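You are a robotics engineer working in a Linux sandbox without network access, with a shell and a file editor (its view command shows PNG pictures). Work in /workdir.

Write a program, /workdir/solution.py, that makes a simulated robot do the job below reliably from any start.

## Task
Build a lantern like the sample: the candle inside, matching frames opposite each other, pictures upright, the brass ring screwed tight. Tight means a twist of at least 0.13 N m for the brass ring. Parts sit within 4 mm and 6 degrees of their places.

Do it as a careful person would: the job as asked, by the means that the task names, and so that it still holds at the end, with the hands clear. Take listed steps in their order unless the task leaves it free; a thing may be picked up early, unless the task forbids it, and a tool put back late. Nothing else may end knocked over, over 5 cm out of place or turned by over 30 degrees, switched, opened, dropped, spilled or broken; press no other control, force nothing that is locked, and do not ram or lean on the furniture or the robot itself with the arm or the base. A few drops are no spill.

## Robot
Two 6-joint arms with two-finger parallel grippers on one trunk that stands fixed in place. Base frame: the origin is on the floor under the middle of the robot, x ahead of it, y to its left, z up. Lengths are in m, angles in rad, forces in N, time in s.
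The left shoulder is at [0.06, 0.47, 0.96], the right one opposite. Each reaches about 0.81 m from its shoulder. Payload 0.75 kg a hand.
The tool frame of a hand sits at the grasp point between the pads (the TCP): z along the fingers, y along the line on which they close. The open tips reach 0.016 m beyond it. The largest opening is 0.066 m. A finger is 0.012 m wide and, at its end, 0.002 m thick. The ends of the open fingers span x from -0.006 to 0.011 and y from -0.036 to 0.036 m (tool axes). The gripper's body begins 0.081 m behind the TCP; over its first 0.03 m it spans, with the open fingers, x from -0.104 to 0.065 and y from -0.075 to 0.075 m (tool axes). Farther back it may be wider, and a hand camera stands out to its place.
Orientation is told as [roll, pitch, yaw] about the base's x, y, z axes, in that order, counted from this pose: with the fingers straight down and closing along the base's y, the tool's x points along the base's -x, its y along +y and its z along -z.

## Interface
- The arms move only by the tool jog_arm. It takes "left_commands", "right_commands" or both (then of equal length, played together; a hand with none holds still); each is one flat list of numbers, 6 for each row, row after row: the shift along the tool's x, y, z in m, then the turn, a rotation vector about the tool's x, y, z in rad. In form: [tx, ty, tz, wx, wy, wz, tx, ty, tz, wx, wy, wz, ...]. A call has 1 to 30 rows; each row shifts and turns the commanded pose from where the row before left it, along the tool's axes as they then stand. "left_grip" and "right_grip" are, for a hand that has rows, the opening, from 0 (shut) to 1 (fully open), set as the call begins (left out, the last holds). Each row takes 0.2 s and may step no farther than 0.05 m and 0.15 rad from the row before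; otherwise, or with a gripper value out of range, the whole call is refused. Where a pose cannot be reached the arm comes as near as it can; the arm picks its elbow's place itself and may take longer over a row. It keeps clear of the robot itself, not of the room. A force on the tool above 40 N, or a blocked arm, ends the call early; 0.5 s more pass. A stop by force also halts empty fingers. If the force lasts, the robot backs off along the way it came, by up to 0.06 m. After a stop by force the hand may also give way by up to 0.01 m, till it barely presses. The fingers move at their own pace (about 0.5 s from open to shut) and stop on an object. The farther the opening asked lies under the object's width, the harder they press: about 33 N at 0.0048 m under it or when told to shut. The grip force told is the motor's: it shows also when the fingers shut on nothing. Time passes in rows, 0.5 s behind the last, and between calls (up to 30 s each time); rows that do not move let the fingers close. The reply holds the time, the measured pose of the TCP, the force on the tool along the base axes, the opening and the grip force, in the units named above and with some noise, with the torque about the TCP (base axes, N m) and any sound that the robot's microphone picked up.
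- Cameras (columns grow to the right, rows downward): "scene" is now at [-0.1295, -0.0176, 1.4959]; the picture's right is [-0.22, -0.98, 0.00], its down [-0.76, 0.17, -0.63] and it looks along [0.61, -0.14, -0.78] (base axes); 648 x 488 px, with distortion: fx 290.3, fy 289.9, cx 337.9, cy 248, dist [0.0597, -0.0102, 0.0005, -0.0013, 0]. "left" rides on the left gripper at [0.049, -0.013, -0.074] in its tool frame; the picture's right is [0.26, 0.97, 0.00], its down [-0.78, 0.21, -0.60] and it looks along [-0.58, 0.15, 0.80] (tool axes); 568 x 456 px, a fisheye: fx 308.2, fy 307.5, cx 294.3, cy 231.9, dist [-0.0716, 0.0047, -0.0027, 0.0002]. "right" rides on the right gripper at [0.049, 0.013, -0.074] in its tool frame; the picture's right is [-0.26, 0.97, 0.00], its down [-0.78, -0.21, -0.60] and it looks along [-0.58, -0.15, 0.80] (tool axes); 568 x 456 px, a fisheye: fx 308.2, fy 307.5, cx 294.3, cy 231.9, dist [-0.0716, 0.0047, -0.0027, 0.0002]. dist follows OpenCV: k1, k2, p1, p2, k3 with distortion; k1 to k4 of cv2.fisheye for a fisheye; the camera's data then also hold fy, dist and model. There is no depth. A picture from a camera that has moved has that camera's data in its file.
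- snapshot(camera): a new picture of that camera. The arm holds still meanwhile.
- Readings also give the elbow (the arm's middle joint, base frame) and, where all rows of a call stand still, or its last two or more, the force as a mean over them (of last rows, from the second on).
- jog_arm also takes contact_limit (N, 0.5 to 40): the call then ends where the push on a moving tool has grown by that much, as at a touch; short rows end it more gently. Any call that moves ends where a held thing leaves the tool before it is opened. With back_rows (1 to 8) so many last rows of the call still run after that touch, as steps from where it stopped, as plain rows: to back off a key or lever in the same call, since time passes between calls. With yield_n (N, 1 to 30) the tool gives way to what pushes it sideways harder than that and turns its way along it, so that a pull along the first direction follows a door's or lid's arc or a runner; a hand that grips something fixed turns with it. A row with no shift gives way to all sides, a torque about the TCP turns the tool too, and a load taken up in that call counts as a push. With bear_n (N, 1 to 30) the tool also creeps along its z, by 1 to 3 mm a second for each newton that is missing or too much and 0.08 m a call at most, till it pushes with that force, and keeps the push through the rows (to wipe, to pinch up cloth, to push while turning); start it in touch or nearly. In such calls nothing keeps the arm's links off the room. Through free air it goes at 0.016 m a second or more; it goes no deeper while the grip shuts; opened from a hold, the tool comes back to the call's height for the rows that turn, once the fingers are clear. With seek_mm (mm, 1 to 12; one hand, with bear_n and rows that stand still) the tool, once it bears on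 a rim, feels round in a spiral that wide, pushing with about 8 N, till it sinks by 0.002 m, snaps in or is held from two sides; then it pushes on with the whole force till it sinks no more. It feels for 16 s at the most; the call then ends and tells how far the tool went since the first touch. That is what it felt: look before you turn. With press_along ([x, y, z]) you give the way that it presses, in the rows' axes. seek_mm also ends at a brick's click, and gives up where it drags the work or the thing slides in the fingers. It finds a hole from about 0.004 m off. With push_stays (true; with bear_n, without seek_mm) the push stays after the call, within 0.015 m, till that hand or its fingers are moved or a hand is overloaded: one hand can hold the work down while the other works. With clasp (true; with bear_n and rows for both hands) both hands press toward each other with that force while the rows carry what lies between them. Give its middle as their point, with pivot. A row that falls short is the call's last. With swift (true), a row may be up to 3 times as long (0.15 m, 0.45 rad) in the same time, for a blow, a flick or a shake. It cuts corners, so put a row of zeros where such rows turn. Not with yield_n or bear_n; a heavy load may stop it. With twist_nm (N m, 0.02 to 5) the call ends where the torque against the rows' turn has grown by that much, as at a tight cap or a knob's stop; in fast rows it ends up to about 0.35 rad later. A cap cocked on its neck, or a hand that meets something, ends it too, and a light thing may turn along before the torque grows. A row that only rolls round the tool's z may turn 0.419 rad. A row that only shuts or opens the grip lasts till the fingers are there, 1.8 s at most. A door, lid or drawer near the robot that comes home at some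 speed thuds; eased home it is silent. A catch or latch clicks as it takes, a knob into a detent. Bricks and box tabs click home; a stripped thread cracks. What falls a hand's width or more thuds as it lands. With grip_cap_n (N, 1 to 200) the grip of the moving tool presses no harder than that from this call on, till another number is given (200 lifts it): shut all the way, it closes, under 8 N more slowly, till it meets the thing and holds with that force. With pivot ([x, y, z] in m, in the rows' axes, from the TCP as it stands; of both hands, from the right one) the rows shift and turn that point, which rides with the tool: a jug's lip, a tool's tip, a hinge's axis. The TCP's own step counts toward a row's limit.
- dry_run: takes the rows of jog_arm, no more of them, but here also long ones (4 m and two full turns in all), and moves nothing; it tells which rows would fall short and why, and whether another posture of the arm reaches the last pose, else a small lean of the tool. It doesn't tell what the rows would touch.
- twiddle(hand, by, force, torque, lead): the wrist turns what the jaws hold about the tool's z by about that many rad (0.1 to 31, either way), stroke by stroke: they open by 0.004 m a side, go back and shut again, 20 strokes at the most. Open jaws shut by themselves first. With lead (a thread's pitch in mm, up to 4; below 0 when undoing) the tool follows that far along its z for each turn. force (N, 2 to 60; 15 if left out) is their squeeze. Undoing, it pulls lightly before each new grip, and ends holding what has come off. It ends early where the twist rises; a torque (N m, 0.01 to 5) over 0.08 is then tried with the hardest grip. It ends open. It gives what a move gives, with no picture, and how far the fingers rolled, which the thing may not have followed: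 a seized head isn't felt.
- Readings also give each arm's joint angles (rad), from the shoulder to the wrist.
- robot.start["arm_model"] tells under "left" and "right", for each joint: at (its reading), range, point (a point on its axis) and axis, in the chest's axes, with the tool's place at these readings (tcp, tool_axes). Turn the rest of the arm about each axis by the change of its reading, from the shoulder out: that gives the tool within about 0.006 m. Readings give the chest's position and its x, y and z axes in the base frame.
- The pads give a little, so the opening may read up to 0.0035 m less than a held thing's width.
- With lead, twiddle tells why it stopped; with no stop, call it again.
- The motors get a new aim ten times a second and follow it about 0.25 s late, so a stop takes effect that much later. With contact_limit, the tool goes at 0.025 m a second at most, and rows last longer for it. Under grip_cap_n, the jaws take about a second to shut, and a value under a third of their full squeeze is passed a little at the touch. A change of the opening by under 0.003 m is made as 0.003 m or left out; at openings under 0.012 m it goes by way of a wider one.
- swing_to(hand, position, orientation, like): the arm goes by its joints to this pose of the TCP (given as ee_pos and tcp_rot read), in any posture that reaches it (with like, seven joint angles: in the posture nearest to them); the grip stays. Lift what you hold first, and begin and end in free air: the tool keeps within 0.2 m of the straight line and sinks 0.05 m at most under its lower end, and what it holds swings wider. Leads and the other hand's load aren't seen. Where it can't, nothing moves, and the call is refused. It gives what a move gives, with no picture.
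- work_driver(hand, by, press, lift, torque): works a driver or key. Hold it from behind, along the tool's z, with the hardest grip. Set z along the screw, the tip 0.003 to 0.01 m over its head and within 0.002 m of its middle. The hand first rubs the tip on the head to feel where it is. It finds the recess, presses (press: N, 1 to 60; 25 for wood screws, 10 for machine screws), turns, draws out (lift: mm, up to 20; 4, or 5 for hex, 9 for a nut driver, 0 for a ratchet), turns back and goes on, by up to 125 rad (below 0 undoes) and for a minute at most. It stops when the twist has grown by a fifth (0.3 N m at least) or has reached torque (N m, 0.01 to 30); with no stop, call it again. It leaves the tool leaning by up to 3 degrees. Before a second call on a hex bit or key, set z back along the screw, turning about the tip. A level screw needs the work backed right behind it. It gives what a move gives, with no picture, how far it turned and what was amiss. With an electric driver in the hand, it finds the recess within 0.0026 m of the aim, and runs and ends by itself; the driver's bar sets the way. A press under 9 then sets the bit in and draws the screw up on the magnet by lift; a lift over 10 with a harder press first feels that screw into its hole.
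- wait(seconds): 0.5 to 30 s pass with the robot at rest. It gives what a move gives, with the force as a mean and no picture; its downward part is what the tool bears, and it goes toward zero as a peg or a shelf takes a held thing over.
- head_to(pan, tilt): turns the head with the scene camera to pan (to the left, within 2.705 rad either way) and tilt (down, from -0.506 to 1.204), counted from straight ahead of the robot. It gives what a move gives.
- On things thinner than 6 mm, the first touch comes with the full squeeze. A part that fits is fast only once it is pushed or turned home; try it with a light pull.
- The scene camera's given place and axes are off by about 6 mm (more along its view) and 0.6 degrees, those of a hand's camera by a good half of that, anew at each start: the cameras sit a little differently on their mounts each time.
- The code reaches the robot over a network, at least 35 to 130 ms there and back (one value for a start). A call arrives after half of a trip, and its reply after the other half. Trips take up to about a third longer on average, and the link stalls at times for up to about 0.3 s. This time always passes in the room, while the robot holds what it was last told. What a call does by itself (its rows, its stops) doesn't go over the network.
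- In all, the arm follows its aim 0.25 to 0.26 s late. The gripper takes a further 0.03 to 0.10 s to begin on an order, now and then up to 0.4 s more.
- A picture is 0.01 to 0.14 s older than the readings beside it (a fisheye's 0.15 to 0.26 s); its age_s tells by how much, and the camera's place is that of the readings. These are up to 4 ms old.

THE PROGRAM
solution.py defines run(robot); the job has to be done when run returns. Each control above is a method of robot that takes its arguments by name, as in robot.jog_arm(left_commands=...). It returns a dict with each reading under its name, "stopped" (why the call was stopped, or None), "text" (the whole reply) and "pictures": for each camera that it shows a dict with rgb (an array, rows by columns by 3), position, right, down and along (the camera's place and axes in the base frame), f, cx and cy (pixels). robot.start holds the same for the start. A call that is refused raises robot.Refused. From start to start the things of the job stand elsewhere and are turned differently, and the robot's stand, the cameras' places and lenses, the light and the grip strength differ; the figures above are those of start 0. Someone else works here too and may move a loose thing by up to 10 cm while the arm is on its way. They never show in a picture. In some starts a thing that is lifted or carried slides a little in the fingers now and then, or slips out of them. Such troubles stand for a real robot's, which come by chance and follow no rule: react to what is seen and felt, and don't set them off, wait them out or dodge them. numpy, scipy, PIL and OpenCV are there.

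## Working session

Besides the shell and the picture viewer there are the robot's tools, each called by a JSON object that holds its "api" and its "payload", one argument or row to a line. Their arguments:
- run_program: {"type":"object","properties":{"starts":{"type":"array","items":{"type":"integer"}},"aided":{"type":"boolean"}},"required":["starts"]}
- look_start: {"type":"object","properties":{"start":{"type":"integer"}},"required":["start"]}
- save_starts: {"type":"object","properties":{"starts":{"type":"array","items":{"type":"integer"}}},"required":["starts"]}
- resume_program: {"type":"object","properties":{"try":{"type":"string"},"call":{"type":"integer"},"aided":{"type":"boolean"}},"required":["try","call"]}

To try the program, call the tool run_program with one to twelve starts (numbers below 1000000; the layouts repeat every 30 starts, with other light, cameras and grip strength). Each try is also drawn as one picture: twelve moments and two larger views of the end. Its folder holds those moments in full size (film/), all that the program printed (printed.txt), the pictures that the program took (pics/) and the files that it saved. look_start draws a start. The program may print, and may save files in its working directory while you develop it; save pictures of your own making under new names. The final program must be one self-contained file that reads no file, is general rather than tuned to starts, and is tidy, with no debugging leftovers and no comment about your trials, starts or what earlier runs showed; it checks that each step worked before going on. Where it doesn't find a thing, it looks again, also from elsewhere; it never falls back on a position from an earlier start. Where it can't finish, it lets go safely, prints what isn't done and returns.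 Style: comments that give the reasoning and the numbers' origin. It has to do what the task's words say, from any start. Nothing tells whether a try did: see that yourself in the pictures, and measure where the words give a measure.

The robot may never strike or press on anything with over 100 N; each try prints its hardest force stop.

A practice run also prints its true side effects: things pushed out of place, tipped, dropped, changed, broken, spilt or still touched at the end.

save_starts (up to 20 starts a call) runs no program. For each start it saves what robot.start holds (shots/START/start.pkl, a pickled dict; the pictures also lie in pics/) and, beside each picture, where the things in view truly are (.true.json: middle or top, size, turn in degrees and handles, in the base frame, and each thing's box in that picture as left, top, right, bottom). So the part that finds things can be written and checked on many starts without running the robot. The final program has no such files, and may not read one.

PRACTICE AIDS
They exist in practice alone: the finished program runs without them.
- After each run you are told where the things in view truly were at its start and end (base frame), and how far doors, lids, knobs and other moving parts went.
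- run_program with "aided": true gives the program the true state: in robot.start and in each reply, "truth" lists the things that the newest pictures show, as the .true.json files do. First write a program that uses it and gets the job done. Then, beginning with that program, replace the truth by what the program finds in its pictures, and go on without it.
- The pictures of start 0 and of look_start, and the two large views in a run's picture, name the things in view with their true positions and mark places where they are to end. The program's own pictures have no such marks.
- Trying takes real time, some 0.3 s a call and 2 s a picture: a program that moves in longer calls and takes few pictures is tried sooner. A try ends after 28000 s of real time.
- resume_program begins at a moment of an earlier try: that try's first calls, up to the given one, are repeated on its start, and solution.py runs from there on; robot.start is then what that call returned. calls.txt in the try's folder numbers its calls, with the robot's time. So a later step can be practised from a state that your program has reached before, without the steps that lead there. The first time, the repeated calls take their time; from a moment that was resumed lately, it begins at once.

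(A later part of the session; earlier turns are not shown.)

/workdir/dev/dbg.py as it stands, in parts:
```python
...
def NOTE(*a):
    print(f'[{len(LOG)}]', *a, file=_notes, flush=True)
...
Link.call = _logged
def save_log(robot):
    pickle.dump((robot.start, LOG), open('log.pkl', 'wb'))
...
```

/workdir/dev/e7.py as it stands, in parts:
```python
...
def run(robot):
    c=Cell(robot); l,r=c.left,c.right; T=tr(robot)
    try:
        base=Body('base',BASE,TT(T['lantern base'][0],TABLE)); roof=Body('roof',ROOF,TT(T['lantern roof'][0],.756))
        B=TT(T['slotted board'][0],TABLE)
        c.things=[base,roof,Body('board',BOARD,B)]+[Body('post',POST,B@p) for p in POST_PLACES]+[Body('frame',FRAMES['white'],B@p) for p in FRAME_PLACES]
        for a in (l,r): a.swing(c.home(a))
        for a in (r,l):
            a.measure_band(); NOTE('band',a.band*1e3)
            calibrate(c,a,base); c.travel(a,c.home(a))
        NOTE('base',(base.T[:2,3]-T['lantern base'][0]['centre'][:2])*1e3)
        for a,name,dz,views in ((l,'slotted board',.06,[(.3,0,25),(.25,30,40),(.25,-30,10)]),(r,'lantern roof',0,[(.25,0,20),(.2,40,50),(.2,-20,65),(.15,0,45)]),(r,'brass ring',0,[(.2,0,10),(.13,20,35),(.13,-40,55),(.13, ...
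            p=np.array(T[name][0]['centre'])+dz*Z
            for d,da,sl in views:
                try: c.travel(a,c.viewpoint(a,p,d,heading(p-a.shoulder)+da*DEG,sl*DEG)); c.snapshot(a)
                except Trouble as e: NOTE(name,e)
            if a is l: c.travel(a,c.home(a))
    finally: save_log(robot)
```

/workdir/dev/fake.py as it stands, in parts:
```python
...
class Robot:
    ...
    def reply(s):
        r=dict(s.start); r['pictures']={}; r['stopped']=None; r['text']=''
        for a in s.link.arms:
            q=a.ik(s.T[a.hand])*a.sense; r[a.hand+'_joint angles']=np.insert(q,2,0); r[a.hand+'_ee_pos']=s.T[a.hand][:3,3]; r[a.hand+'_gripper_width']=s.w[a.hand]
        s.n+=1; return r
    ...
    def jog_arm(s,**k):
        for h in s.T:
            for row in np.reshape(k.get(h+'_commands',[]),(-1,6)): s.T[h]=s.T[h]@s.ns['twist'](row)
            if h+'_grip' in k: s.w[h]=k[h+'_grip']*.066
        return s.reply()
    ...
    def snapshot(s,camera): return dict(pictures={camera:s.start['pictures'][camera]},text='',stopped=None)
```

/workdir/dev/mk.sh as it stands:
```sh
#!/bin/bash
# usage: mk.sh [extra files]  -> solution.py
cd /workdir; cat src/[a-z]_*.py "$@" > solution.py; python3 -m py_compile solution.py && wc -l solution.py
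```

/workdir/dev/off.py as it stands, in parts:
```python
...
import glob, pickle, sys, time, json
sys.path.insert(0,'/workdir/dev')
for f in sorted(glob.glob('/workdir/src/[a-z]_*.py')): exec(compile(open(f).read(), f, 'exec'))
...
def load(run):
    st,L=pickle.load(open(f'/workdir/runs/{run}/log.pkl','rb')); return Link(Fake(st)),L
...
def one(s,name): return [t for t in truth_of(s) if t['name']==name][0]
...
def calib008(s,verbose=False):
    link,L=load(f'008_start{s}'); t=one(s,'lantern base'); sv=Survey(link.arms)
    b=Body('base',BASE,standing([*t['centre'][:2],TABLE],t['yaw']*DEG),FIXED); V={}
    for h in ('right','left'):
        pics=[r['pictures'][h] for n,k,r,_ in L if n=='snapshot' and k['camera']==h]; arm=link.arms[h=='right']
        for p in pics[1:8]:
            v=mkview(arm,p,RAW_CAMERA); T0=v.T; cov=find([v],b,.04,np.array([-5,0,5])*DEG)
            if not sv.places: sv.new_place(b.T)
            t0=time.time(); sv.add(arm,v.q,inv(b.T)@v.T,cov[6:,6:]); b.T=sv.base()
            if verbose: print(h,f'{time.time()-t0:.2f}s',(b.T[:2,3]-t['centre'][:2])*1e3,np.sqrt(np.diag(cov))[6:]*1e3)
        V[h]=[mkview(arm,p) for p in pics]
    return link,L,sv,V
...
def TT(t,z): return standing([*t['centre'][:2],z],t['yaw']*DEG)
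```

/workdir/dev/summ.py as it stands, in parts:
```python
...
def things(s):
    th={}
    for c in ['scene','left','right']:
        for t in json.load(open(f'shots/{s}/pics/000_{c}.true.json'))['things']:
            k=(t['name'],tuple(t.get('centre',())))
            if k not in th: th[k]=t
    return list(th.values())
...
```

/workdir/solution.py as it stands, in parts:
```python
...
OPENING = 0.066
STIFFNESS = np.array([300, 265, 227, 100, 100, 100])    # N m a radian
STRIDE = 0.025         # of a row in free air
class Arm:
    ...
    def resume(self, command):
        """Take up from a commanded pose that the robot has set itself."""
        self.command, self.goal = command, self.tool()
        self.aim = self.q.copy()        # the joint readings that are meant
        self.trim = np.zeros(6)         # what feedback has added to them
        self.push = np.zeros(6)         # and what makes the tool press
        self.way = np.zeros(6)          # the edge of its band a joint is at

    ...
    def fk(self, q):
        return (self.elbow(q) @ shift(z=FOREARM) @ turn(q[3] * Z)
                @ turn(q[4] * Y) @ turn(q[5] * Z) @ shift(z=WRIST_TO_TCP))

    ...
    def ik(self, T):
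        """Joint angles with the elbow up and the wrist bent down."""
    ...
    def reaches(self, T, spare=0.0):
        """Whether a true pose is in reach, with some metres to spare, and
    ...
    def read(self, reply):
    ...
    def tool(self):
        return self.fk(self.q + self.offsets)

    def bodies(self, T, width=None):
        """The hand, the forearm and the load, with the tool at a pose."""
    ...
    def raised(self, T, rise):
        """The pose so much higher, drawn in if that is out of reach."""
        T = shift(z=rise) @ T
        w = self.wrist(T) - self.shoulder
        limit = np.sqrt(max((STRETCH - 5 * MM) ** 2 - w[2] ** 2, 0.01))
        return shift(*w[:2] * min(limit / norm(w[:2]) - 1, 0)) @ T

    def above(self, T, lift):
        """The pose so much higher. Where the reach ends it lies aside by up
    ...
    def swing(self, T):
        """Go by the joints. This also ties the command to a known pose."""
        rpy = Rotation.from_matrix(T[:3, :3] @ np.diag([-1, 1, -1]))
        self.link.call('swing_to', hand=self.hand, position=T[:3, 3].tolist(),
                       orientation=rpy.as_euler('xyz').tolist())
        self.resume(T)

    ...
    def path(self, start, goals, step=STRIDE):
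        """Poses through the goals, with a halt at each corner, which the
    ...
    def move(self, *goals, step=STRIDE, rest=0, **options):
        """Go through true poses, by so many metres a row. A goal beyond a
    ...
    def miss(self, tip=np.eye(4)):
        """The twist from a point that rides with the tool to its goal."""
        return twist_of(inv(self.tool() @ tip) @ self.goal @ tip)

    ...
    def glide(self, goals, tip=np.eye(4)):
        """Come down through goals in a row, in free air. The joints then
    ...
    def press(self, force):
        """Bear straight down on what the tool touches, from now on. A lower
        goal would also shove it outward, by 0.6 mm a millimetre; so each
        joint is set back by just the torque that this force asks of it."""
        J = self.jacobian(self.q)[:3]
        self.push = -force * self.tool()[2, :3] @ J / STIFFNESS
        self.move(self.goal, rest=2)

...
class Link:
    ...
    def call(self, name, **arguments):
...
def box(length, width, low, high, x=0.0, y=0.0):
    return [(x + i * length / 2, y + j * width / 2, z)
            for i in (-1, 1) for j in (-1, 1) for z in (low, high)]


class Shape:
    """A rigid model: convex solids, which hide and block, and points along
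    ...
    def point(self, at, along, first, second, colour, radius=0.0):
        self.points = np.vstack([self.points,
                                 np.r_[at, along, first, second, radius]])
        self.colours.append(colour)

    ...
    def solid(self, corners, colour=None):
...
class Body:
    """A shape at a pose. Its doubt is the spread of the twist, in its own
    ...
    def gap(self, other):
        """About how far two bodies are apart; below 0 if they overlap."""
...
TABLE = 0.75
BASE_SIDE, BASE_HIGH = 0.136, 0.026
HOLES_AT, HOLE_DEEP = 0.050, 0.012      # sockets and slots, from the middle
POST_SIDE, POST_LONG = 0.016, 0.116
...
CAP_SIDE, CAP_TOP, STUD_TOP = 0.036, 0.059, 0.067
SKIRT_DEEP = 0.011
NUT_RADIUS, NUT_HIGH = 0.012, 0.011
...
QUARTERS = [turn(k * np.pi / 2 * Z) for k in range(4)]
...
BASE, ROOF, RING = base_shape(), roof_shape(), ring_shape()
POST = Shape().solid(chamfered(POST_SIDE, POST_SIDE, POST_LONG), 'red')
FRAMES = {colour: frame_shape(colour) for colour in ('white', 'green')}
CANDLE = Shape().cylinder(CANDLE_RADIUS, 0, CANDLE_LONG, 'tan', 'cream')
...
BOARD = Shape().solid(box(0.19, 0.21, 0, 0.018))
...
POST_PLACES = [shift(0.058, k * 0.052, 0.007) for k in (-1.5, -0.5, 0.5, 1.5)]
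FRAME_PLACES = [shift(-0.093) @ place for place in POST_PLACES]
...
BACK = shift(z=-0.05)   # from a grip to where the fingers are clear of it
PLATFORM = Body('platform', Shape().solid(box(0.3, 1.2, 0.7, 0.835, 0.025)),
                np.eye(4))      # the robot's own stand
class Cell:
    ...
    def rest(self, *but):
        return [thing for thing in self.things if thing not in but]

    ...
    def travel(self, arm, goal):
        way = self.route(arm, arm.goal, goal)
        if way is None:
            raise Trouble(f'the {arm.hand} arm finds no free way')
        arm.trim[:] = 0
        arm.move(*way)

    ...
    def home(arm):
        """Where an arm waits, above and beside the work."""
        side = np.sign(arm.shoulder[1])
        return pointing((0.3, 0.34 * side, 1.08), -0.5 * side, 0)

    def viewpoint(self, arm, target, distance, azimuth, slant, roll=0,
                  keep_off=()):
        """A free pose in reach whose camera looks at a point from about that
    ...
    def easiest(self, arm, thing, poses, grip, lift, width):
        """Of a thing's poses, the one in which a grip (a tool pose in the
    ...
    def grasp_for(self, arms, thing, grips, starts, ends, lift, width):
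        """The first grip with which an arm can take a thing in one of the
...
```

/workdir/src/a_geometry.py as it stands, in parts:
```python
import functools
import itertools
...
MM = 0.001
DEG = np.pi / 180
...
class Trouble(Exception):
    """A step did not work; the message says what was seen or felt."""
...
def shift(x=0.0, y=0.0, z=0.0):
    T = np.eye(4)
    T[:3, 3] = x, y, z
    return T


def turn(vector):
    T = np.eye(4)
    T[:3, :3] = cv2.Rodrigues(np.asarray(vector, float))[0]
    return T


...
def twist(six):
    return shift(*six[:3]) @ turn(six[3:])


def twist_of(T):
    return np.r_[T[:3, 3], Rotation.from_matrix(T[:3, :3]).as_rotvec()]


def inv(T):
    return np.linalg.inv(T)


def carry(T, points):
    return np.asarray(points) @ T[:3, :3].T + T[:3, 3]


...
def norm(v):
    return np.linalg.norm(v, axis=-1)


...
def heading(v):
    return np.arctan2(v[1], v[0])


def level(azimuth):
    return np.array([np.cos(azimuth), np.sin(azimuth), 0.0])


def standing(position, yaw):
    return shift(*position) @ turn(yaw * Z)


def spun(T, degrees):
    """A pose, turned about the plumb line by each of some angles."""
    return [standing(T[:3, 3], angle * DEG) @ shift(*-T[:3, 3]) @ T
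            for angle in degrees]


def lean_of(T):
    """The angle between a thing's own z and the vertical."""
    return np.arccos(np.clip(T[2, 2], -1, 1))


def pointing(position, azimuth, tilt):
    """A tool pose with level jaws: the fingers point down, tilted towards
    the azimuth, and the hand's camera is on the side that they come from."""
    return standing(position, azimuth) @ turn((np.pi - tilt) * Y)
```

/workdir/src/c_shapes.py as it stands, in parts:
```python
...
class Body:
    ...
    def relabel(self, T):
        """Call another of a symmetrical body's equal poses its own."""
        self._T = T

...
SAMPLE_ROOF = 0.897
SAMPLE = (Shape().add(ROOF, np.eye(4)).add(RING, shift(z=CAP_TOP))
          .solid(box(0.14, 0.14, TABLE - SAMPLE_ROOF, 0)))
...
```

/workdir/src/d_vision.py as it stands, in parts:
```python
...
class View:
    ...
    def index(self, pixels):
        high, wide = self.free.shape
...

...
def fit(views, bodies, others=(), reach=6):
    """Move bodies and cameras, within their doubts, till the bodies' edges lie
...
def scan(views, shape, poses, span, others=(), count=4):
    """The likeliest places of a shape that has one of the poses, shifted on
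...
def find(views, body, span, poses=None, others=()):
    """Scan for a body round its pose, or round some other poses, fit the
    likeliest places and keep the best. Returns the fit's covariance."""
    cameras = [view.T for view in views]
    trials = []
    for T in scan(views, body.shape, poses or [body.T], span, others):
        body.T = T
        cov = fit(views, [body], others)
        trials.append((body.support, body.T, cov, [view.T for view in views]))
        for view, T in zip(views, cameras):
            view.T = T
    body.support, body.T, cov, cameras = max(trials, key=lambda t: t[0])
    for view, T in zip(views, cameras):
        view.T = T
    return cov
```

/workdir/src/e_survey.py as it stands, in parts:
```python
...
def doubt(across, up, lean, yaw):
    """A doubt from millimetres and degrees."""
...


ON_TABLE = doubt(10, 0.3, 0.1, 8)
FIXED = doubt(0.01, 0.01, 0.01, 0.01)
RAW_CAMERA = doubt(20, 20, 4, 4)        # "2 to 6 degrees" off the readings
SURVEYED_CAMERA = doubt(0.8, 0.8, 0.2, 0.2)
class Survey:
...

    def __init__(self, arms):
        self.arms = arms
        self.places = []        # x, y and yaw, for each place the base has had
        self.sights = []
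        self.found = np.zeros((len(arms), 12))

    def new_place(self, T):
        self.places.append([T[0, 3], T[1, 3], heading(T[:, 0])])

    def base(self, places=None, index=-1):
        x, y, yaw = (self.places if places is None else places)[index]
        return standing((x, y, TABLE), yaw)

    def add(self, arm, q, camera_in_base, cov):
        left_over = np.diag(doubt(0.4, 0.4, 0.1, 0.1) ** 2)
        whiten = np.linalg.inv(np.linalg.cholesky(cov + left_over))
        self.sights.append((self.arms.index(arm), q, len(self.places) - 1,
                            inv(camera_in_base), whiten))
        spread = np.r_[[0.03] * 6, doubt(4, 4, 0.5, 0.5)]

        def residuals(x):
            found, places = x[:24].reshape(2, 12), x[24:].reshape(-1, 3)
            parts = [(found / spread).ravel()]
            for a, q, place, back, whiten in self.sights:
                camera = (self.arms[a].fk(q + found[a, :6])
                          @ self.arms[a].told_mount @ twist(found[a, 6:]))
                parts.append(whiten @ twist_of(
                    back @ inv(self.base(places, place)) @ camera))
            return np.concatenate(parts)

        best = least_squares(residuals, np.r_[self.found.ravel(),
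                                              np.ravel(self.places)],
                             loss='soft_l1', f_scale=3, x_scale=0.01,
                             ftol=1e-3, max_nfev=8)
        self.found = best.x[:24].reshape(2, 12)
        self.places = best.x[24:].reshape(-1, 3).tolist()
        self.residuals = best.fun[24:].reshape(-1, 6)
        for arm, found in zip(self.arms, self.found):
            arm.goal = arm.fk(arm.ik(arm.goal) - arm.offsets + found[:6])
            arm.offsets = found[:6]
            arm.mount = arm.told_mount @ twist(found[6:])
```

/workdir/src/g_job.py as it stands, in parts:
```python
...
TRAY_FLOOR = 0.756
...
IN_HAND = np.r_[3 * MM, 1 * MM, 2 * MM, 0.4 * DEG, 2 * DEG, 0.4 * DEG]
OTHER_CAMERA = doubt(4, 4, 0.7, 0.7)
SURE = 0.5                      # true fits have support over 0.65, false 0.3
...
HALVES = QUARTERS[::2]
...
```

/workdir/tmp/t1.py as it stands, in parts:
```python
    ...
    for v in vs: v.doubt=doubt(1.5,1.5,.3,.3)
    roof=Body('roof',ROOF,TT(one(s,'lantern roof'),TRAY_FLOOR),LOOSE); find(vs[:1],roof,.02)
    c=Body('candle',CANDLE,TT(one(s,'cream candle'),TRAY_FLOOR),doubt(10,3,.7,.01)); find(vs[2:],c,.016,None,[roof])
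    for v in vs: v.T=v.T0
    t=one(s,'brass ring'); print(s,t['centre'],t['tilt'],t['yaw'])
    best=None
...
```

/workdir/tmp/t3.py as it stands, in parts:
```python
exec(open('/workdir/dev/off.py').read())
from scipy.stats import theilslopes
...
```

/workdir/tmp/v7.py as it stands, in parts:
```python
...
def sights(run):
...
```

```bash
cd /workdir && rm src/g_job.py && cat > src/g_scout.py <<'E'


# ---------------------------------------------------------- finding things
LOOSE = doubt(10, 3, 0.7, 8)    # a thing at rest, as one arm sees it
TUMBLED = doubt(6, 6, 15, 20)
OTHER_CAMERA = doubt(4, 4, 0.7, 0.7)
SURE = 0.42         # true fits have a support over 0.5, false ones under 0.3
# Distance, azimuth, slant and roll of the pictures that calibrate an arm.
SURVEY_VIEWS = [(0.25, 0, 10, 0), (0.22, 35, 35, 0), (0.22, -35, 35, 0),
                (0.25, 0, 45, 0), (0.22, 0, 20, 70), (0.22, 0, 20, -70)]
# A search goes round the likely place, and looks from other sides.
SEARCH_VIEWS = [(shift(x, y), place) for x, y, place in (
    (0, 0, (0.35, 0, 15)), (0, 0, (0.33, -40, 30)), (0, 0.1, (0.33, 40, 30)),
    (0, -0.1, (0.42, 0, 5)), (0.1, 0, (0.35, 0, 30)), (-0.1, 0, (0.35, 0, 5)))]
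SQUARE_TURNS = range(-45, 45, 6)


def ring_rests(spot):
    """The poses in which the ring may rest: on its nut, or on its side, where
    the eye droops by some 10 degrees and may lean on something."""
    middle = shift(spot[0], spot[1], TRAY_FLOOR + 0.008)
    return spun(shift(spot[0], spot[1], TRAY_FLOOR), range(0, 180, 20)) + [
        T @ turn(roll * DEG * Z) @ shift(z=-0.02) for roll in range(0, 180, 36)
        for T in spun(middle @ turn(100 * DEG * X), range(0, 360, 15))]


class Scout(Cell):
    """Finds the things with the hands' cameras, and finds them again."""

    def __init__(self, robot):
        super().__init__(robot)
        self.lost = []

    def look_at(self, arm, point, distance, azimuth=0, slant=20, roll=0,
                camera_doubt=FIXED):
        """Take a View of a point. Angles are in degrees, the azimuth counted
        from the way out from the shoulder."""
        self.travel(arm, self.viewpoint(
            arm, point, distance, heading(point - arm.shoulder) + azimuth * DEG,
            slant * DEG, roll * DEG))
        return self.snapshot(arm, camera_doubt)

    def match(self, views, thing, thing_doubt, span=0.012, poses=None):
        """Whether a thing and its riders show within a span of its pose, or
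        of some other poses. If so, that is its pose from now on."""
        whole = thing.whole(thing_doubt)
        find(views, whole, span, poses, self.rest(thing))
        NOTE('match', thing.name, round(whole.support, 2), twist_of(inv(thing.T) @ whole.T) * 1e3 if span < .05 else whole.T[:3, 3] * 1e3)
        if whole.support > SURE:
            thing.T = whole.T
        return whole.support > SURE

    def lose(self, thing):
        """Note that a thing must be sought; returns the Trouble to raise."""
        if thing not in self.lost:
            self.lost.append(thing)
        return Trouble(f'the {thing.name} is not where it was')

    def carrier(self, thing):
        return next((body for body in self.things if thing in body.riders), None)

    def sight_base(self, arm, view, span, turns):
        """Add a view of the base to the survey, if the base shows in it."""
        base = Body('base', BASE, self.base.T, FIXED)
        cov = find([view], base, span, spun(base.T, turns))
        NOTE('calib', round(base.support, 2), (base.T - self.base.T)[:2, 3] * 1e3)
        if base.support > SURE:
            self.base.T = self.survey.add(arm, base.T, view.T, cov[6:, 6:])
        return base.support > SURE

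    def calibrate(self, arm):
        """Survey an arm on the base. If the views disagree, the base has been
        moved meanwhile, and they are taken anew."""
        self.survey.forget(arm)
        guess = self.base.T
        for aside, place in SEARCH_VIEWS:
            self.base.T = aside @ guess
            view = self.look_at(arm, self.base.T[:3, 3], *place, 0, RAW_CAMERA)
            if self.sight_base(arm, view, 0.16, SQUARE_TURNS):
                break
        else:
            self.base.T = guess
            raise Trouble('the base is not to be seen')
        for place in SURVEY_VIEWS:
            view = self.look_at(arm, carry(self.base.T, BASE_HIGH * Z), *place,
                                RAW_CAMERA)
            if not self.sight_base(arm, view, 0.04, (-6, 0, 6)):
                raise Trouble('the base is not where it was')
        NOTE('survey worst', self.survey.worst(arm))
        if self.survey.worst(arm) > 12:
            raise Trouble('the views of the base disagree')

    def search(self, arm, thing, turns=SQUARE_TURNS):
        """Look for a thing that stands within some 20 cm of its pose."""
        guess = thing.T
        for aside, place in SEARCH_VIEWS:
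            view = self.look_at(arm, carry(aside @ guess, thing.shape.middle),
                                *place)
            if self.match([view], thing, thing.doubt, 0.12,
                          spun(aside @ guess, turns)):
                return view
        raise Trouble(f'the {thing.name} is not to be seen')

    def find_ring(self):
        """The ring may lie in any way, which is too much to scan the table
        for. So each brass patch is tried, and then looked at from close by."""
        arm, ring = self.right, self.ring
        guess = carry(ring.T, RING.middle)
        for aside, place in SEARCH_VIEWS:
            view = self.look_at(arm, carry(aside, guess), *place)
            spots = view.spots('brass', TRAY_FLOOR + 0.01)
            for spot in sorted(spots, key=lambda spot: norm(spot - guess)):
                rests = ring_rests(spot)
                if (norm(spot - guess) < 0.3
                        and self.match([view], ring, TUMBLED, 0.016, rests)):
                    views = [self.look_at(arm, spot, 0.18, azimuth, 25, 0,
                                          SURVEYED_CAMERA)
                             for azimuth in (-50, 30)]
                    if self.match(views, ring, TUMBLED, 0.016, rests):
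                        NOTE('ring', carry(ring.T, 0.0237 * Z) * 1e3, lean_of(ring.T) / DEG)
                        return
        raise Trouble('the ring is not to be seen')

    def find_rack(self):
        """The board is found by the rows of posts and frames that stand in it.
        Each frame's colour, which goes with its picture, is then looked up."""
        board = self.board
        board.riders = [Body('post', POST, board.T @ T, LOOSE)
                        for T in POST_PLACES]
        view = self.search(self.left, board, range(-16, 17, 4))
        for T in FRAME_PLACES:
            frames = [Body(colour + ' frame', shape, board.T @ T, IN_SLOT)
                      for colour, shape in FRAMES.items()]
            for frame_ in frames:
                fit([view], [frame_], board.riders)
            NOTE('colours', [round(f.support, 2) for f in frames])
            board.riders.append(max(frames, key=lambda f: f.support))
            board.riders[-1].T = board.T @ T
        if sum(part.shape is FRAMES['white'] for part in board.riders) != 2:
            raise Trouble('the frames are not two pairs')
        self.things += [board, *board.riders]

    def locate(self, thing):
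        """Seek a lost thing, with the nearest hand that is empty."""
        arm = min(self.link.arms, key=lambda arm: (
            arm.load is not None, norm(thing.T[:3, 3] - arm.shoulder)))
        if thing is self.ring:
            self.find_ring()
        else:
            self.search(arm, thing, [0] if thing.shape is CANDLE else SQUARE_TURNS)
        self.travel(arm, self.home(arm))

    def measure(self, arm, thing):
        """Find a thing from where the hand is, so in this arm's own terms. A
        post alone shows its turn only to 4 degrees, enough to wedge it in its
        hole; so what a thing stands in is found first, and holds it."""
        views = [self.snapshot(arm, FIXED)]
        carrier = self.carrier(thing)
        if carrier and not self.match(views, carrier, LOOSE):
            raise self.lose(carrier)
        if not (self.match(views, thing, ON_STUD if thing is self.ring else IN_SLOT, 0) if carrier
                else self.match(views, thing, thing.doubt)):
            raise self.lose(thing)

    def watch(self, arm, target, low, slant):
        """Bring the other hand's camera to where it sees a target, clear of
        an arm that will come down to the pose `low`."""
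        other = self.other(arm)
        self.travel(other, self.viewpoint(
            other, target, 0.27, heading(target - other.shoulder), slant * DEG,
            0, arm.bodies(arm.goal) + arm.bodies(low) + arm.bodies(low @ BACK)))

    def sight(self, arm, part, seat, part_doubt):
        """Find a part and its seat as both hands see them, in this arm's
        terms. The other arm's terms differ by up to 5 mm, so its camera is
        first placed by the seat. Returns the part's support."""
        own = self.snapshot(arm, FIXED)
        side = self.snapshot(self.other(arm), OTHER_CAMERA)
        seen, under = part.whole(part_doubt), seat.whole(FIXED)
        others = self.rest(part, seat)
        was = side.T
        find([side], under, 0.012, None, others + [seen])
        if under.support < SURE:
            raise self.lose(seat)
        side.T, under.T = seat.T @ inv(under.T) @ side.T, seat.T
        under.doubt = LOOSE
        for reach in (10, 5):
            fit([own, side], [seen, under], others, reach)
        NOTE('sight', round(seen.support, 2), twist_of(inv(part.T) @ seen.T) * 1e3, round(under.support, 2), twist_of(inv(seat.T) @ under.T) * 1e3, twist_of(inv(was) @ side.T)[:3] * 1e3)
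        part.T, seat.T = seen.T, under.T
        return seen.support
E
python3 - <<'E'
p='/workdir/src/g_scout.py'; s=open(p).read()
s=s.replace("OTHER_CAMERA =","IN_SLOT = doubt(1, 0.3, 0.3, 0.1)\nON_STUD = doubt(0.3, 2.5, 1, 8)\nOTHER_CAMERA =",1)
open(p,'w').write(s)
p='/workdir/src/d_vision.py'; s=open(p).read()
s=s.replace('''    for T in scan(views, body.shape, poses or [body.T], span, others):
''','''    poses = poses or [body.T]
    for T in scan(views, body.shape, poses, span, others) if span else poses:
''')
open(p,'w').write(s)
p='/workdir/src/e_survey.py'; s=open(p).read()
a=s.index('ON_TABLE'); b=s.index('FIXED =')
s=s[:a]+s[b:]
a=s.index('    def __init__(self, arms):')
s=s[:a]+'''    def __init__(self, arms):
        self.arms = arms
        self.places = []        # x, y and yaw, for each place the base has had
        self.sights = []
        self.found = np.zeros((len(arms), 12))
        self.moved = True       # whether the base needs a new place
        self.misfits = None

    def forget(self, arm):
        """Drop an arm's views, if it has any: they have not worked out."""
        kept = [sight for sight in self.sights if sight[0] is not arm]
        if len(kept) < len(self.sights):
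            self.sights, self.moved = kept, True

    def worst(self, arm):
        """The largest misfit of an arm's views, in units of their spread."""
        return max(norm(misfit) for misfit, sight
                   in zip(self.misfits, self.sights) if sight[0] is arm)

    def add(self, arm, base, camera, cov):
        """Take in the poses that a fit has given the base and an arm's camera.
        Returns the base's pose as all views have it."""
        def pose(place):
            return standing((place[0], place[1], TABLE), place[2])

        if self.moved:
            self.places.append([base[0, 3], base[1, 3], heading(base[:, 0])])
            self.moved = False
        base = max((base @ quarter for quarter in QUARTERS),
                   key=lambda T: T[:3, 0] @ level(self.places[-1][2]))
        left_over = np.diag(doubt(0.4, 0.4, 0.1, 0.1) ** 2)
        whiten = np.linalg.inv(np.linalg.cholesky(cov + left_over))
        self.sights.append((arm, arm.q, len(self.places) - 1,
                            inv(camera) @ base, whiten))
        spread = np.r_[[0.03] * 6, doubt(4, 4, 0.5, 0.5)]

        def residuals(x):
            found, places = x[:24].reshape(2, 12), x[24:].reshape(-1, 3)
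            parts = [(found / spread).ravel()]
            for arm, q, place, back, whiten in self.sights:
                offsets, slip = found[self.arms.index(arm)].reshape(2, 6)
                camera = arm.fk(q + offsets) @ arm.told_mount @ twist(slip)
                parts.append(whiten @ twist_of(
                    back @ inv(pose(places[place])) @ camera))
            return np.concatenate(parts)

        best = least_squares(residuals, np.r_[self.found.ravel(),
                                              np.ravel(self.places)],
                             loss='soft_l1', f_scale=3, x_scale=0.01,
                             ftol=1e-3, max_nfev=8)
        self.found = best.x[:24].reshape(2, 12)
        self.places = best.x[24:].reshape(-1, 3).tolist()
        self.misfits = best.fun[24:].reshape(-1, 6)
        for arm, found in zip(self.arms, self.found):
            arm.goal = arm.fk(arm.ik(arm.goal) - arm.offsets + found[:6])
            arm.offsets = found[:6]
            arm.mount = arm.told_mount @ twist(found[6:])
        return pose(self.places[-1])
'''
open(p,'w').write(s)
E
cat > src/h_job.py <<'E'


# ------------------------------------------------------------------ the job

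def tilted(point, azimuths=(0,)):
    """Grips at a point, from the upright one to those that reach farther."""
    return [pointing(point, azimuth, tilt * DEG) for azimuth in azimuths
            for tilt in (0, 10, 15, 20, 25, 30, 35, 40, 45, -20, -30, -40)]


# How a kind of part is handled: the grips to choose from, the turns that
# leave it the same, the jaws' opening before the grip and what it reads in
# the grip (the pads give 1 to 3 mm), how deep the part sits in its place, from
# how high over that it comes down, and the slant it is watched from meanwhile.
Handling = collections.namedtuple(
    'Handling', 'grips turns opening width deep lift slant')
POST_HANDLING = Handling(tilted((0, 0, 0.104)), QUARTERS, 0.040, 0.0148,
                         HOLE_DEEP, 0.05, 45)
# A frame comes down between two posts, so a tilted hand holds it nearer to
# its own end of the top rail, to stay clear of the post there.
FRAME_HANDLING = Handling(
    [pointing((-back * MM, 0, 0.104), 0, tilt * DEG) for tilt, back in (
        (0, 0), (10, 0), (15, 0), (20, 0), (20, 10), (25, 10), (25, 20),
        (30, 20), (35, 20), (35, 28), (40, 28), (45, 28))],
    HALVES, 0.034, 0.0095, HOLE_DEEP, 0.128, 45)
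CANDLE_HANDLING = Handling(tilted((0, 0, 0.045)),
                           spun(np.eye(4), range(0, 360, 15)), 0.056, 0.036,
                           HOLE_DEEP, 0.04, 45)
ROOF_HANDLING = Handling(tilted((0, 0, CAP_TOP)), QUARTERS, 0.056, 0.0345,
                         SKIRT_DEEP, 0.04, 65)
# The ring is pinched across its eye, the fingertips just over its nut.
EYE_OPENING, EYE_WIDTH = 0.018, 0.005
NUT_OPENING, NUT_WIDTH = 0.044, 0.0227
RIB_OPENING, RIB_WIDTH = 0.032, 0.0237
# The pads leave a held thing free only in their own plane, its x-z plane.
IN_HAND = np.r_[3 * MM, 1 * MM, 2 * MM, 0.4 * DEG, 2 * DEG, 0.4 * DEG]
SET_DOWN = doubt(2, 2, 1, 0.5)
# The 0.13 N m asked for, and as much again for friction that the torque's
# reading may hold.
TIGHT = 0.3
TRIES = 4


class Job(Scout):

    # -------------------------------------------------------------- gripping

    def take(self, arm, thing, grip, opening, width):
        """Come down on a thing with open jaws, and shut them on it."""
        arm.grip(opening)
        self.travel(arm, thing.T @ grip @ BACK)
        self.measure(arm, thing)
        arm.glide([thing.T @ grip @ shift(z=-back) for back in (0.03, 0.01, 0)])
        NOTE('take miss', arm.miss() * 1e3)
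        arm.grip(0)
        NOTE('width', arm.width, arm.squeeze)
        if abs(arm.width - width) > 2.5 * MM:
            self.let_go(arm, opening)
            raise Trouble(f'the jaws have missed the {thing.name}')
        # The jaws bring the thing to their middle and square it to them.
        off = twist_of(inv(thing.T @ grip) @ arm.tool()) * [1, 0, 1, 0, 1, 0]
        arm.load, arm.hold, arm.held_width = thing, inv(grip @ twist(off)), arm.width

    def let_go(self, arm, opening):
        """Open the jaws and draw them back."""
        if arm.load:
            arm.load.T = arm.tool() @ arm.hold
        arm.load, arm.goal = None, arm.tool()
        arm.push[:] = 0
        arm.grip(opening)
        arm.move(arm.goal @ BACK, step=0.012)

    def sight_load(self, arm, seat):
        """See how the load sits in the jaws now; it may have slid."""
        arm.load.T = arm.tool() @ arm.hold
        self.sight(arm, arm.load, seat, IN_HAND)
        arm.hold = inv(arm.tool()) @ arm.load.T

    def park(self, arm):
        if norm(arm.goal[:3, 3] - self.home(arm)[:3, 3]) > 0.02:
            self.travel(arm, self.home(arm))

    # ----------------------------------------------------------------- steps

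    def explore(self):
        """Calibrate both arms and find all things. Till then the hands keep
        over the tallest parts, and higher still where the sample may be."""
        left, right = self.link.arms
        for arm in (left, right):
            arm.swing(self.home(arm))
        self.zones += [Body('unseen', Shape().solid(corners), np.eye(4))
                       for corners in (box(1, 2, 0.7, 0.875, 0.7),
                                       box(0.6, 0.4, 0.7, 1.01, 0.45, -0.65))]
        # Each search begins beside the last thing found, the first one in the
        # middle of the table.
        self.base = Body('base', BASE, standing((0.42, -0.04, TABLE), 0), LOOSE)
        self.attempt(self.calibrate, left)
        self.board = Body('board', BOARD, standing(
            self.base.T[:3, 3] + 0.24 * Y, -np.pi / 2), LOOSE)
        self.attempt(self.find_rack)
        self.park(left)
        self.attempt(self.calibrate, right)

        def beside(thing, x, y, z):
            return standing((thing.T[0, 3] + x, thing.T[1, 3] + y, z), 0)

        self.roof = Body('roof', ROOF, beside(self.base, 0, -0.29, TRAY_FLOOR), LOOSE)
        self.attempt(self.search, right, self.roof)
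        sample = Body('sample', ROOF, beside(self.roof, 0, -0.21, SAMPLE_ROOF), LOOSE)
        self.attempt(self.search, right, sample)
        sample.shape = SAMPLE
        self.things += [self.base, self.roof, sample]
        self.candle = Body('candle', CANDLE, beside(self.roof, 0.03, 0.125, TRAY_FLOOR),
                           doubt(10, 3, 0.7, 0.01))
        self.attempt(self.search, right, self.candle, [0])
        self.things.append(self.candle)
        self.zones = [PLATFORM]
        self.ring = Body('ring', RING, beside(self.roof, -0.04, 0.125, TRAY_FLOOR), doubt(3, 3, 2, 5))

    def bring_base(self):
        """Slide the base to the table's front, square to it and next to the
        board: only there can the arms reach both its holes and the parts. It
        is taken by the rib between a slot and the candle's recess."""
        arm, base = self.right, self.base
        front = carry(self.board.T, BOARD.dots)[:, 0].min()
        spot = Body('spot', BASE, standing(
            (front + 0.04, self.board.T[1, 3] - 0.25, TABLE), 0))
        while spot.gap(self.board) > 0.012:
            spot.T = shift(y=2 * MM) @ spot.T
        grips = sorted(tilted((0, 0.031, 0.034), (0, np.pi)),
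                       key=lambda T: T[2, 2])
        ends = [spot.T @ quarter for quarter in QUARTERS]
        _, grip, start, _ = self.grasp_for(
            [arm], base, grips, [base.T @ quarter for quarter in QUARTERS],
            ends, 0.06, RIB_OPENING)
        base.relabel(start)
        self.take(arm, base, grip, RIB_OPENING, RIB_WIDTH)
        try:
            self.measure(arm, base)
            end = max((T for T in ends if arm.reaches(T @ grip, 8 * MM)),
                      key=lambda T: T[:3, 0] @ base.T[:3, 0]) @ grip
            arm.move(shift(z=3 * MM) @ arm.goal, shift(z=3 * MM) @ end, end,
                     step=0.01)
        finally:
            self.let_go(arm, RIB_OPENING)
        self.measure(arm, base)
        base.relabel(max((base.T @ quarter for quarter in QUARTERS),
                         key=lambda T: T[0, 0]))
        off = twist_of(inv(spot.T) @ base.T)
        if norm(off[:2]) > 0.015 or abs(off[5]) > 8 * DEG:
            raise Trouble('the base has not come along')

    def fetch(self, part, place, how, arms):
        """Take a part, with a grip in which it can be set into its place."""
        # The jaws must not shut on the eye of a ring that rides on the part.
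        starts = [T for T in (part.T @ T for T in how.turns)
                  if all(abs(T[:3, 1] @ rider.T[:3, 0]) < np.cos(30 * DEG)
                         for rider in part.riders)]
        arm, grip, start, _ = self.grasp_for(
            arms, part, how.grips, starts,
            [self.base.T @ place @ T for T in how.turns], how.lift, how.opening)
        NOTE('=====', part.name, arm.hand, 'tilt', round(np.arccos(-grip[2, 2]) / DEG), grip[0, 3])
        part.relabel(start)
        self.park(self.other(arm))
        self.take(arm, part, grip, how.opening, how.width)
        if self.carrier(part):
            self.carrier(part).riders.remove(part)
        arm.move(shift(z=0.02) @ arm.goal, step=0.005)
        NOTE('lifted', (arm.tool() - arm.goal)[:3, 3] * 1e3, arm.force)
        arm.grasp = grip
        return arm

    def insert(self, arm, place, how):
        """Set the load into its place on the base. It is dabbed at the hole,
        each time after a new look, and pushed on only once it has sunk in."""
        deep = how.deep

        def pose(height):
            return self.base.T @ place @ shift(z=deep + height) @ inv(arm.hold)

        def foot():
            return twist_of(inv(self.base.T @ place @ shift(z=deep))
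                            @ arm.tool() @ arm.hold)

        self.travel(arm, arm.above(pose(-deep), how.lift))
        self.watch(arm, carry(self.base.T @ place, min(0.05, 0.1 - place[2, 3]) * Z),
                   pose(-deep), how.slant)
        self.sight_load(arm, self.base)
        heights = np.r_[np.arange(how.lift - deep - 0.01, 0.025, -0.03), 0.018]
        arm.glide([arm.above(pose(-deep), deep + h) for h in heights], arm.hold)
        for dab in range(8):
            self.sight_load(arm, self.base)
            aside = shift(*0.12 * MM * dab * level(2.4 * dab))
            arm.glide([aside @ pose(h * MM) for h in (12, 7, 3)], arm.hold)
            NOTE('hover', foot() * 1e3)
            arm.move(aside @ pose(-4 * MM), step=1 * MM, rest=1)
            NOTE('try', dab, foot() * 1e3)
            if foot()[2] < -1.2 * MM:
                arm.move(pose(-deep / 2 - 2 * MM), step=2 * MM, rest=1)
                NOTE('half', foot() * 1e3)
            if foot()[2] < -0.3 * deep:
                arm.move(pose(-deep - 2 * MM), step=2 * MM, rest=1)
                NOTE('down', foot() * 1e3)
            if foot()[2] < -0.55 * deep:
                return
            arm.move(pose(0.018), step=0.006)
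        raise Trouble(f'the {arm.load.name} does not go in')

    def mount(self, part, place, how, arms):
        """Bring a part to its place on the base, and see that it sits."""
        arm = next((arm for arm in arms if arm.load is part), None)
        arm = arm or self.fetch(part, place, how, arms)
        end = self.easiest(arm, part, [self.base.T @ place @ T for T in how.turns],
                           arm.grasp, how.lift, how.opening)
        if end is None:
            raise Trouble(f'the {part.name} cannot be brought to its place')
        place = inv(self.base.T) @ end
        self.insert(arm, place, how)
        self.let_go(arm, how.opening)
        part.T = self.base.T @ place
        self.sight(arm, part, self.base, SET_DOWN)
        NOTE('final', twist_of(inv(self.base.T @ place) @ part.T) * 1e3)
        part.T = self.base.T @ place
        self.base.riders.append(part)

    def stand_ring(self, spot):
        """A lying ring is taken by its nut with the hand tilted over the eye,
        and set down with the hand tilted the other way. Where there is no
        room for that, it is first laid down afresh."""
        arm, ring = self.right, self.ring
        for _ in range(4):
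            if lean_of(ring.T) < 15 * DEG:
                return
            nut = carry(ring.T, NUT_HIGH / 2 * Z)
            in_nut = inv(standing(nut, heading(-ring.T[:, 2]))) @ ring.T

            def grips(*angles):
                return [inv(in_nut) @ pointing((0, 0, 0), 0, tilt * DEG)
                        @ turn(roll * DEG * Z) @ shift(z=-0.01)
                        for tilt, roll in angles]

            def plan(choice, starts, ends):
                return self.grasp_for([arm], ring, choice, starts, ends, 0.05,
                                      NUT_OPENING)

            slanted = grips((47, 0), (41, 180))
            upright, lying = ([T @ in_nut for T in spun(middle, range(0, 360, 15))]
                              for middle in (shift(*spot + 9 * MM * Z) @ turn(88 * DEG * Y),
                                             shift(*spot + NUT_RADIUS * Z)))
            try:
                _, grip, _, end = plan(slanted, [ring.T], upright)
            except Trouble:
                _, _, end, _ = plan(slanted, lying, upright)
                _, grip, _, end = plan(grips((0, 0), (0, 180)), [ring.T], [end])
            NOTE('===== ring', 'tilt', round(np.arccos(-(ring.T @ grip)[2, 2].clip(-1, 1)) / DEG), round(lean_of(end) / DEG))
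            self.take(arm, ring, grip, NUT_OPENING, NUT_WIDTH + 0 * MM)
            arm.move(shift(z=0.05) @ arm.goal, step=0.01)
            end = end @ inv(arm.hold)
            self.travel(arm, shift(z=0.03) @ end)
            arm.glide([shift(z=h * MM) @ end for h in (15, 6, -2)], arm.hold)
            NOTE('set', arm.miss() * 1e3, arm.width)
            self.let_go(arm, NUT_OPENING)
            self.find_ring()
        raise Trouble('the ring does not stand up')

    def pinch_ring(self):
        """Take the upright ring by its eye, with the wrist turned back."""
        arm, ring = self.right, self.ring
        grip = pointing((0, 0, 0.028), 0, 0)
        ring.relabel(min((ring.T @ half for half in HALVES), key=lambda T:
                         abs(arm.ik(T @ grip)[5] + 70 * DEG)))
        self.take(arm, ring, grip, EYE_OPENING, EYE_WIDTH)

    def start_ring(self):
        """Set the ring on the stud. A nut that is within a millimetre of it
        sinks by 2.5 mm before the thread takes."""
        arm, ring, roof = self.right, self.ring, self.roof
        if not arm.load:
            ring.T = standing(ring.T[:3, 3], heading(ring.T[:, 0]))
            self.pinch_ring()
            arm.move(shift(z=0.09) @ arm.goal, step=0.01)

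        def place(height):
            return standing(carry(roof.T, (STUD_TOP + height) * Z), yaw)

        def pose(height):
            return place(height) @ inv(arm.hold)

        def foot():
            return twist_of(inv(place(0)) @ arm.tool() @ arm.hold)

        # The other camera is to see the eye from the front.
        yaw = heading(roof.T[:3, 3] - self.left.shoulder) + np.pi / 2
        if abs(arm.ik(pose(0))[5] + np.pi / 2) > np.pi / 2:
            yaw += np.pi
        self.travel(arm, pose(0.03))
        self.watch(arm, place(0)[:3, 3], pose(0), 65)
        self.sight_load(arm, roof)
        arm.glide([pose(0.02), pose(0.012)], arm.hold)
        for dab in range(10):
            self.sight_load(arm, roof)
            aside = shift(*0.12 * MM * dab * level(2.4 * dab))
            arm.glide([aside @ pose(h * MM) for h in (8, 5, 2)], arm.hold)
            NOTE('hover', foot() * 1e3)
            arm.move(aside @ pose(-4 * MM), step=1 * MM, rest=1)
            NOTE('try', dab, foot() * 1e3)
            self.sight_load(arm, roof)
            NOTE('seen', foot() * 1e3)
            if foot()[2] < -1.5 * MM and norm(foot()[:2]) < 1.2 * MM:
                roof.riders.append(ring)
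                return
            arm.move(pose(0.012), step=0.006)
        raise Trouble('the ring does not go on the stud')

    def turn_ring(self, force):
        """One clockwise stroke, bearing down; True if the ring is tight. The
        steps are short, since the roof turns along once the nut has seated."""
        arm = self.right
        arm.press(force)
        before = arm.torque[2]
        while arm.aim[5] < 110 * DEG:
            arm.roll(15 * DEG)
            NOTE('  roll', round(arm.aim[5] / DEG), 'lag', round((arm.aim[5] - arm.q[5]) * 1e3, 1), round(before, 2), arm.torque[2], arm.force, arm.width, (arm.tool() - arm.goal)[:3, 3] * 1e3)
            if arm.torque[2] - max(before, 0) > TIGHT:
                return True
        return False

    def screw_ring(self):
        """Screw the ring down by half turns while the roof is in the tray,
        where bearing down on it keeps it from turning along."""
        arm, ring, roof = self.right, self.ring, self.roof
        if ring not in roof.riders:
            self.start_ring()
        for stroke in range(16):
            if not arm.load:
                self.pinch_ring()
            height = (inv(roof.T) @ ring.T)[2, 3] - CAP_TOP
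            NOTE('stroke', stroke, 'height', round(height * 1e3, 1), roof.T[:2, 3] * 1e3, round(heading(roof.T[:, 0]) / DEG, 1))
            tight = self.turn_ring(min(4 + 2 * stroke, 14))
            arm.goal = arm.tool()
            arm.press(0)
            self.let_go(arm, EYE_OPENING)
            ring.T = standing(carry(roof.T, (CAP_TOP + np.clip(height - 0.5 * MM, 0, 5 * MM)) * Z), heading(ring.T[:, 0]))
            if tight:
                self.measure(arm, ring)
                NOTE('tight', twist_of(inv(roof.T) @ ring.T) * 1e3)
                return
        raise Trouble('the ring does not get tight')

    # ------------------------------------------------------------- mishaps

    def recover(self):
        """Get both arms clear, and seek what is not where it was."""
        for arm in self.link.arms:
            arm.resume(arm.command) if False else None
            arm.push[:] = 0
            arm.goal = arm.tool()
            if arm.load and arm.width < arm.held_width - 3 * MM:
                arm.load.T = arm.tool() @ arm.hold
                self.lose(arm.load)
                arm.load = None
            if arm.goal[2, 3] < 1.0:
                arm.move(arm.raised(arm.goal, 0.05), step=0.012)
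            self.park(arm)
        while self.lost:
            self.locate(self.lost[0])
            self.lost.pop(0)

    def attempt(self, step, *arguments):
        """Do a step. Each step can take up from wherever a mishap left it."""
        for tried in range(TRIES):
            try:
                if tried:
                    self.recover()
                return step(*arguments)
            except Trouble as trouble:
                NOTE('TROUBLE', trouble)
                print(f'Trying again: {trouble}.')
                last = trouble
        raise last

    def build(self):
        arms = self.link.arms
        self.explore()
        self.attempt(self.bring_base)
        floor = BASE_HIGH - HOLE_DEEP
        spot = np.r_[self.candle.T[:2, 3], TRAY_FLOOR]
        self.attempt(self.mount, self.candle, shift(z=floor), CANDLE_HANDLING, [self.right])
        self.park(self.left)
        self.attempt(self.find_ring)
        self.things.append(self.ring)
        self.attempt(self.stand_ring, spot)
        self.attempt(self.screw_ring)
        posts, frames = self.board.riders[:4], self.board.riders[4:]
        for post, side in zip(posts, (3, 2, 0, 1)):
            self.attempt(self.mount, post, QUARTERS[side] @ shift(HOLES_AT, HOLES_AT, floor), POST_HANDLING, arms)
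        frames = [frames[k] for k in (2, 1, 0, 3)]
        pair = [frame_ for frame_ in frames if frame_.shape is frames[0].shape]
        others = [frame_ for frame_ in frames if frame_ not in pair]
        for frame_, side in zip((pair[0], *others, pair[1]), (3, 0, 2, 1)):
            self.attempt(self.mount, frame_, QUARTERS[side] @ shift(0, HOLES_AT, floor), FRAME_HANDLING, arms)
        self.attempt(self.mount, self.roof, shift(z=floor + POST_LONG - SKIRT_DEEP), ROOF_HANDLING, [self.right])
        for arm in arms:
            self.park(arm)
E
sed -i 's/^import functools/import collections\nimport functools/' src/a_geometry.py
cat > dev/e12.py <<'E'
def run(robot):
    job=Job(robot)
    try: job.build(); job.link.call('snapshot',camera='scene')
    except Trouble as e: print('TROUBLE',e); NOTE('GIVE UP',e)
    finally: save_log(robot)
E
cat > dev/dry.py <<'E'
# dry run of solution.py on the kinematic fake, with vision replaced by the truth
import os,sys,traceback; sys.path.insert(0,'/workdir/dev'); os.makedirs(f'/workdir/tmp/dry{sys.argv[1]}',exist_ok=True); os.chdir(f'/workdir/tmp/dry{sys.argv[1]}')
exec(open('/workdir/dev/off.py').read()); import fake
for s in map(int,sys.argv[1:]):
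    ns={}; exec(compile(open('/workdir/solution.py').read(),'solution.py','exec'),ns); seen=set(); rng=np.random.default_rng(s); S=s; s%=30
    def find_(views,body,*a,**k):
        n={'base':'lantern base','board':'slotted board','roof':'lantern roof','candle':'cream candle','ring':'brass ring','sample':'sample lantern'}.get(body.name)
        body.support=1
        if n and n not in seen:
            seen.add(n)
            if n=='sample lantern':
                try: body.T=TT(one(s,n),.897)
                except IndexError: body.T=TT(one(s,'lantern roof'),.897); body.T=shift(y=-.2)@body.T@turn(rng.uniform(0,2)*Z)
            elif n=='brass ring':
                t=one(s,n); body.T=standing(t['centre'],t['yaw']*DEG)@turn(t['tilt']*DEG*X)@shift(z=-.0237)
            else: body.T=TT(one(s,n),.756 if n in('lantern roof','cream candle') else .75) if s!=27 or n!='slotted board' else standing((.49,.2,.75),-1.57)
        elif n=='brass ring' and 5*DEG<lean_of(body.T)<30*DEG: body.T=standing((*body.T[:2,3],.756),heading(body.T[:,0]))
        elif 'frame' in body.name and not ns['CELL'][0].things: body.support=1-.5*((len(ns['CELL'][0].board.riders)<6)!=('white' in body.name))
        return np.eye(12)*1e-4
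    ns['find']=find_; ns['fit']=lambda v,b,*a,**k: [find_(v,x) for x in b][0]
    ns['View'].spots=lambda self,c,h:[np.array(one(s,'brass ring')['centre']) if 'brass ring' not in seen else ns['CELL'][0].ring.T[:3,3]]
    ns['Arm'].band=lambda self,q:(np.zeros(6),np.zeros(6)); ns['STIFFNESS']=1e9; ns['save_log']=lambda r:0
    ns['Survey'].add=lambda self,arm,base,*a: base; ns['Survey'].worst=lambda *a:0
    t0=time.time(); R=fake.Robot(s,ns,None); R.turn_left=rng.uniform(2,2.5)*2*np.pi
    take=ns['Job'].take
    def take_(self,arm,thing,grip,opening,width,*a): R.want=width; return take(self,arm,thing,grip,opening,width,*a)
    ns['Job'].take=take_
    roll=ns['Arm'].roll
    def roll_(self,angle):
        R.turn_left-=angle; roll(self,angle); self.torque=np.array([0,0,.5*(R.turn_left<0)])
    ns['Arm'].roll=roll_
    try: ns['run'](R)
    except Exception: traceback.print_exc()
    print(S,'calls',R.n,round(time.time()-t0,1),' '.join(l.split('=====')[1].strip().replace('tilt ','').replace('-0.0','').replace(' 0.0','').replace('left','L').replace('right','R').replace('white ','').replace('green ','').replace('frame','f').replace('post','p')+',' for l in open(ns['_notes'].name) if '=====' in l),flush=True)
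E
sed -i "s/if h+'_grip' in k: s.w\[h\]=k\[h+'_grip'\]\*.066/if h+'_grip' in k: s.w[h]=k[h+'_grip']*.066 or s.want/; s/r=dict(s.start); r\['pictures'\]={}/r=dict(s.start); r['right_ft_torque']=[0,0,0]; r['pictures']={}/" dev/fake.py
dev/mk.sh dev/dbg.py dev/e12.py && python3 dev/dry.py 0 2
```

```text
1798 solution.py
Trying again: the candle cannot be brought to its place.
Trying again: the candle cannot be brought to its place.
Trying again: the candle cannot be brought to its place.
Trying again: the candle cannot be brought to its place.
TROUBLE the candle cannot be brought to its place
0 calls 63 1.2 candle R 0,
Trying again: the candle cannot be brought to its place.
Trying again: the candle cannot be brought to its place.
Trying again: the candle cannot be brought to its place.
Trying again: the candle cannot be brought to its place.
TROUBLE the candle cannot be brought to its place
2 calls 63 1.3 candle R 0,
```

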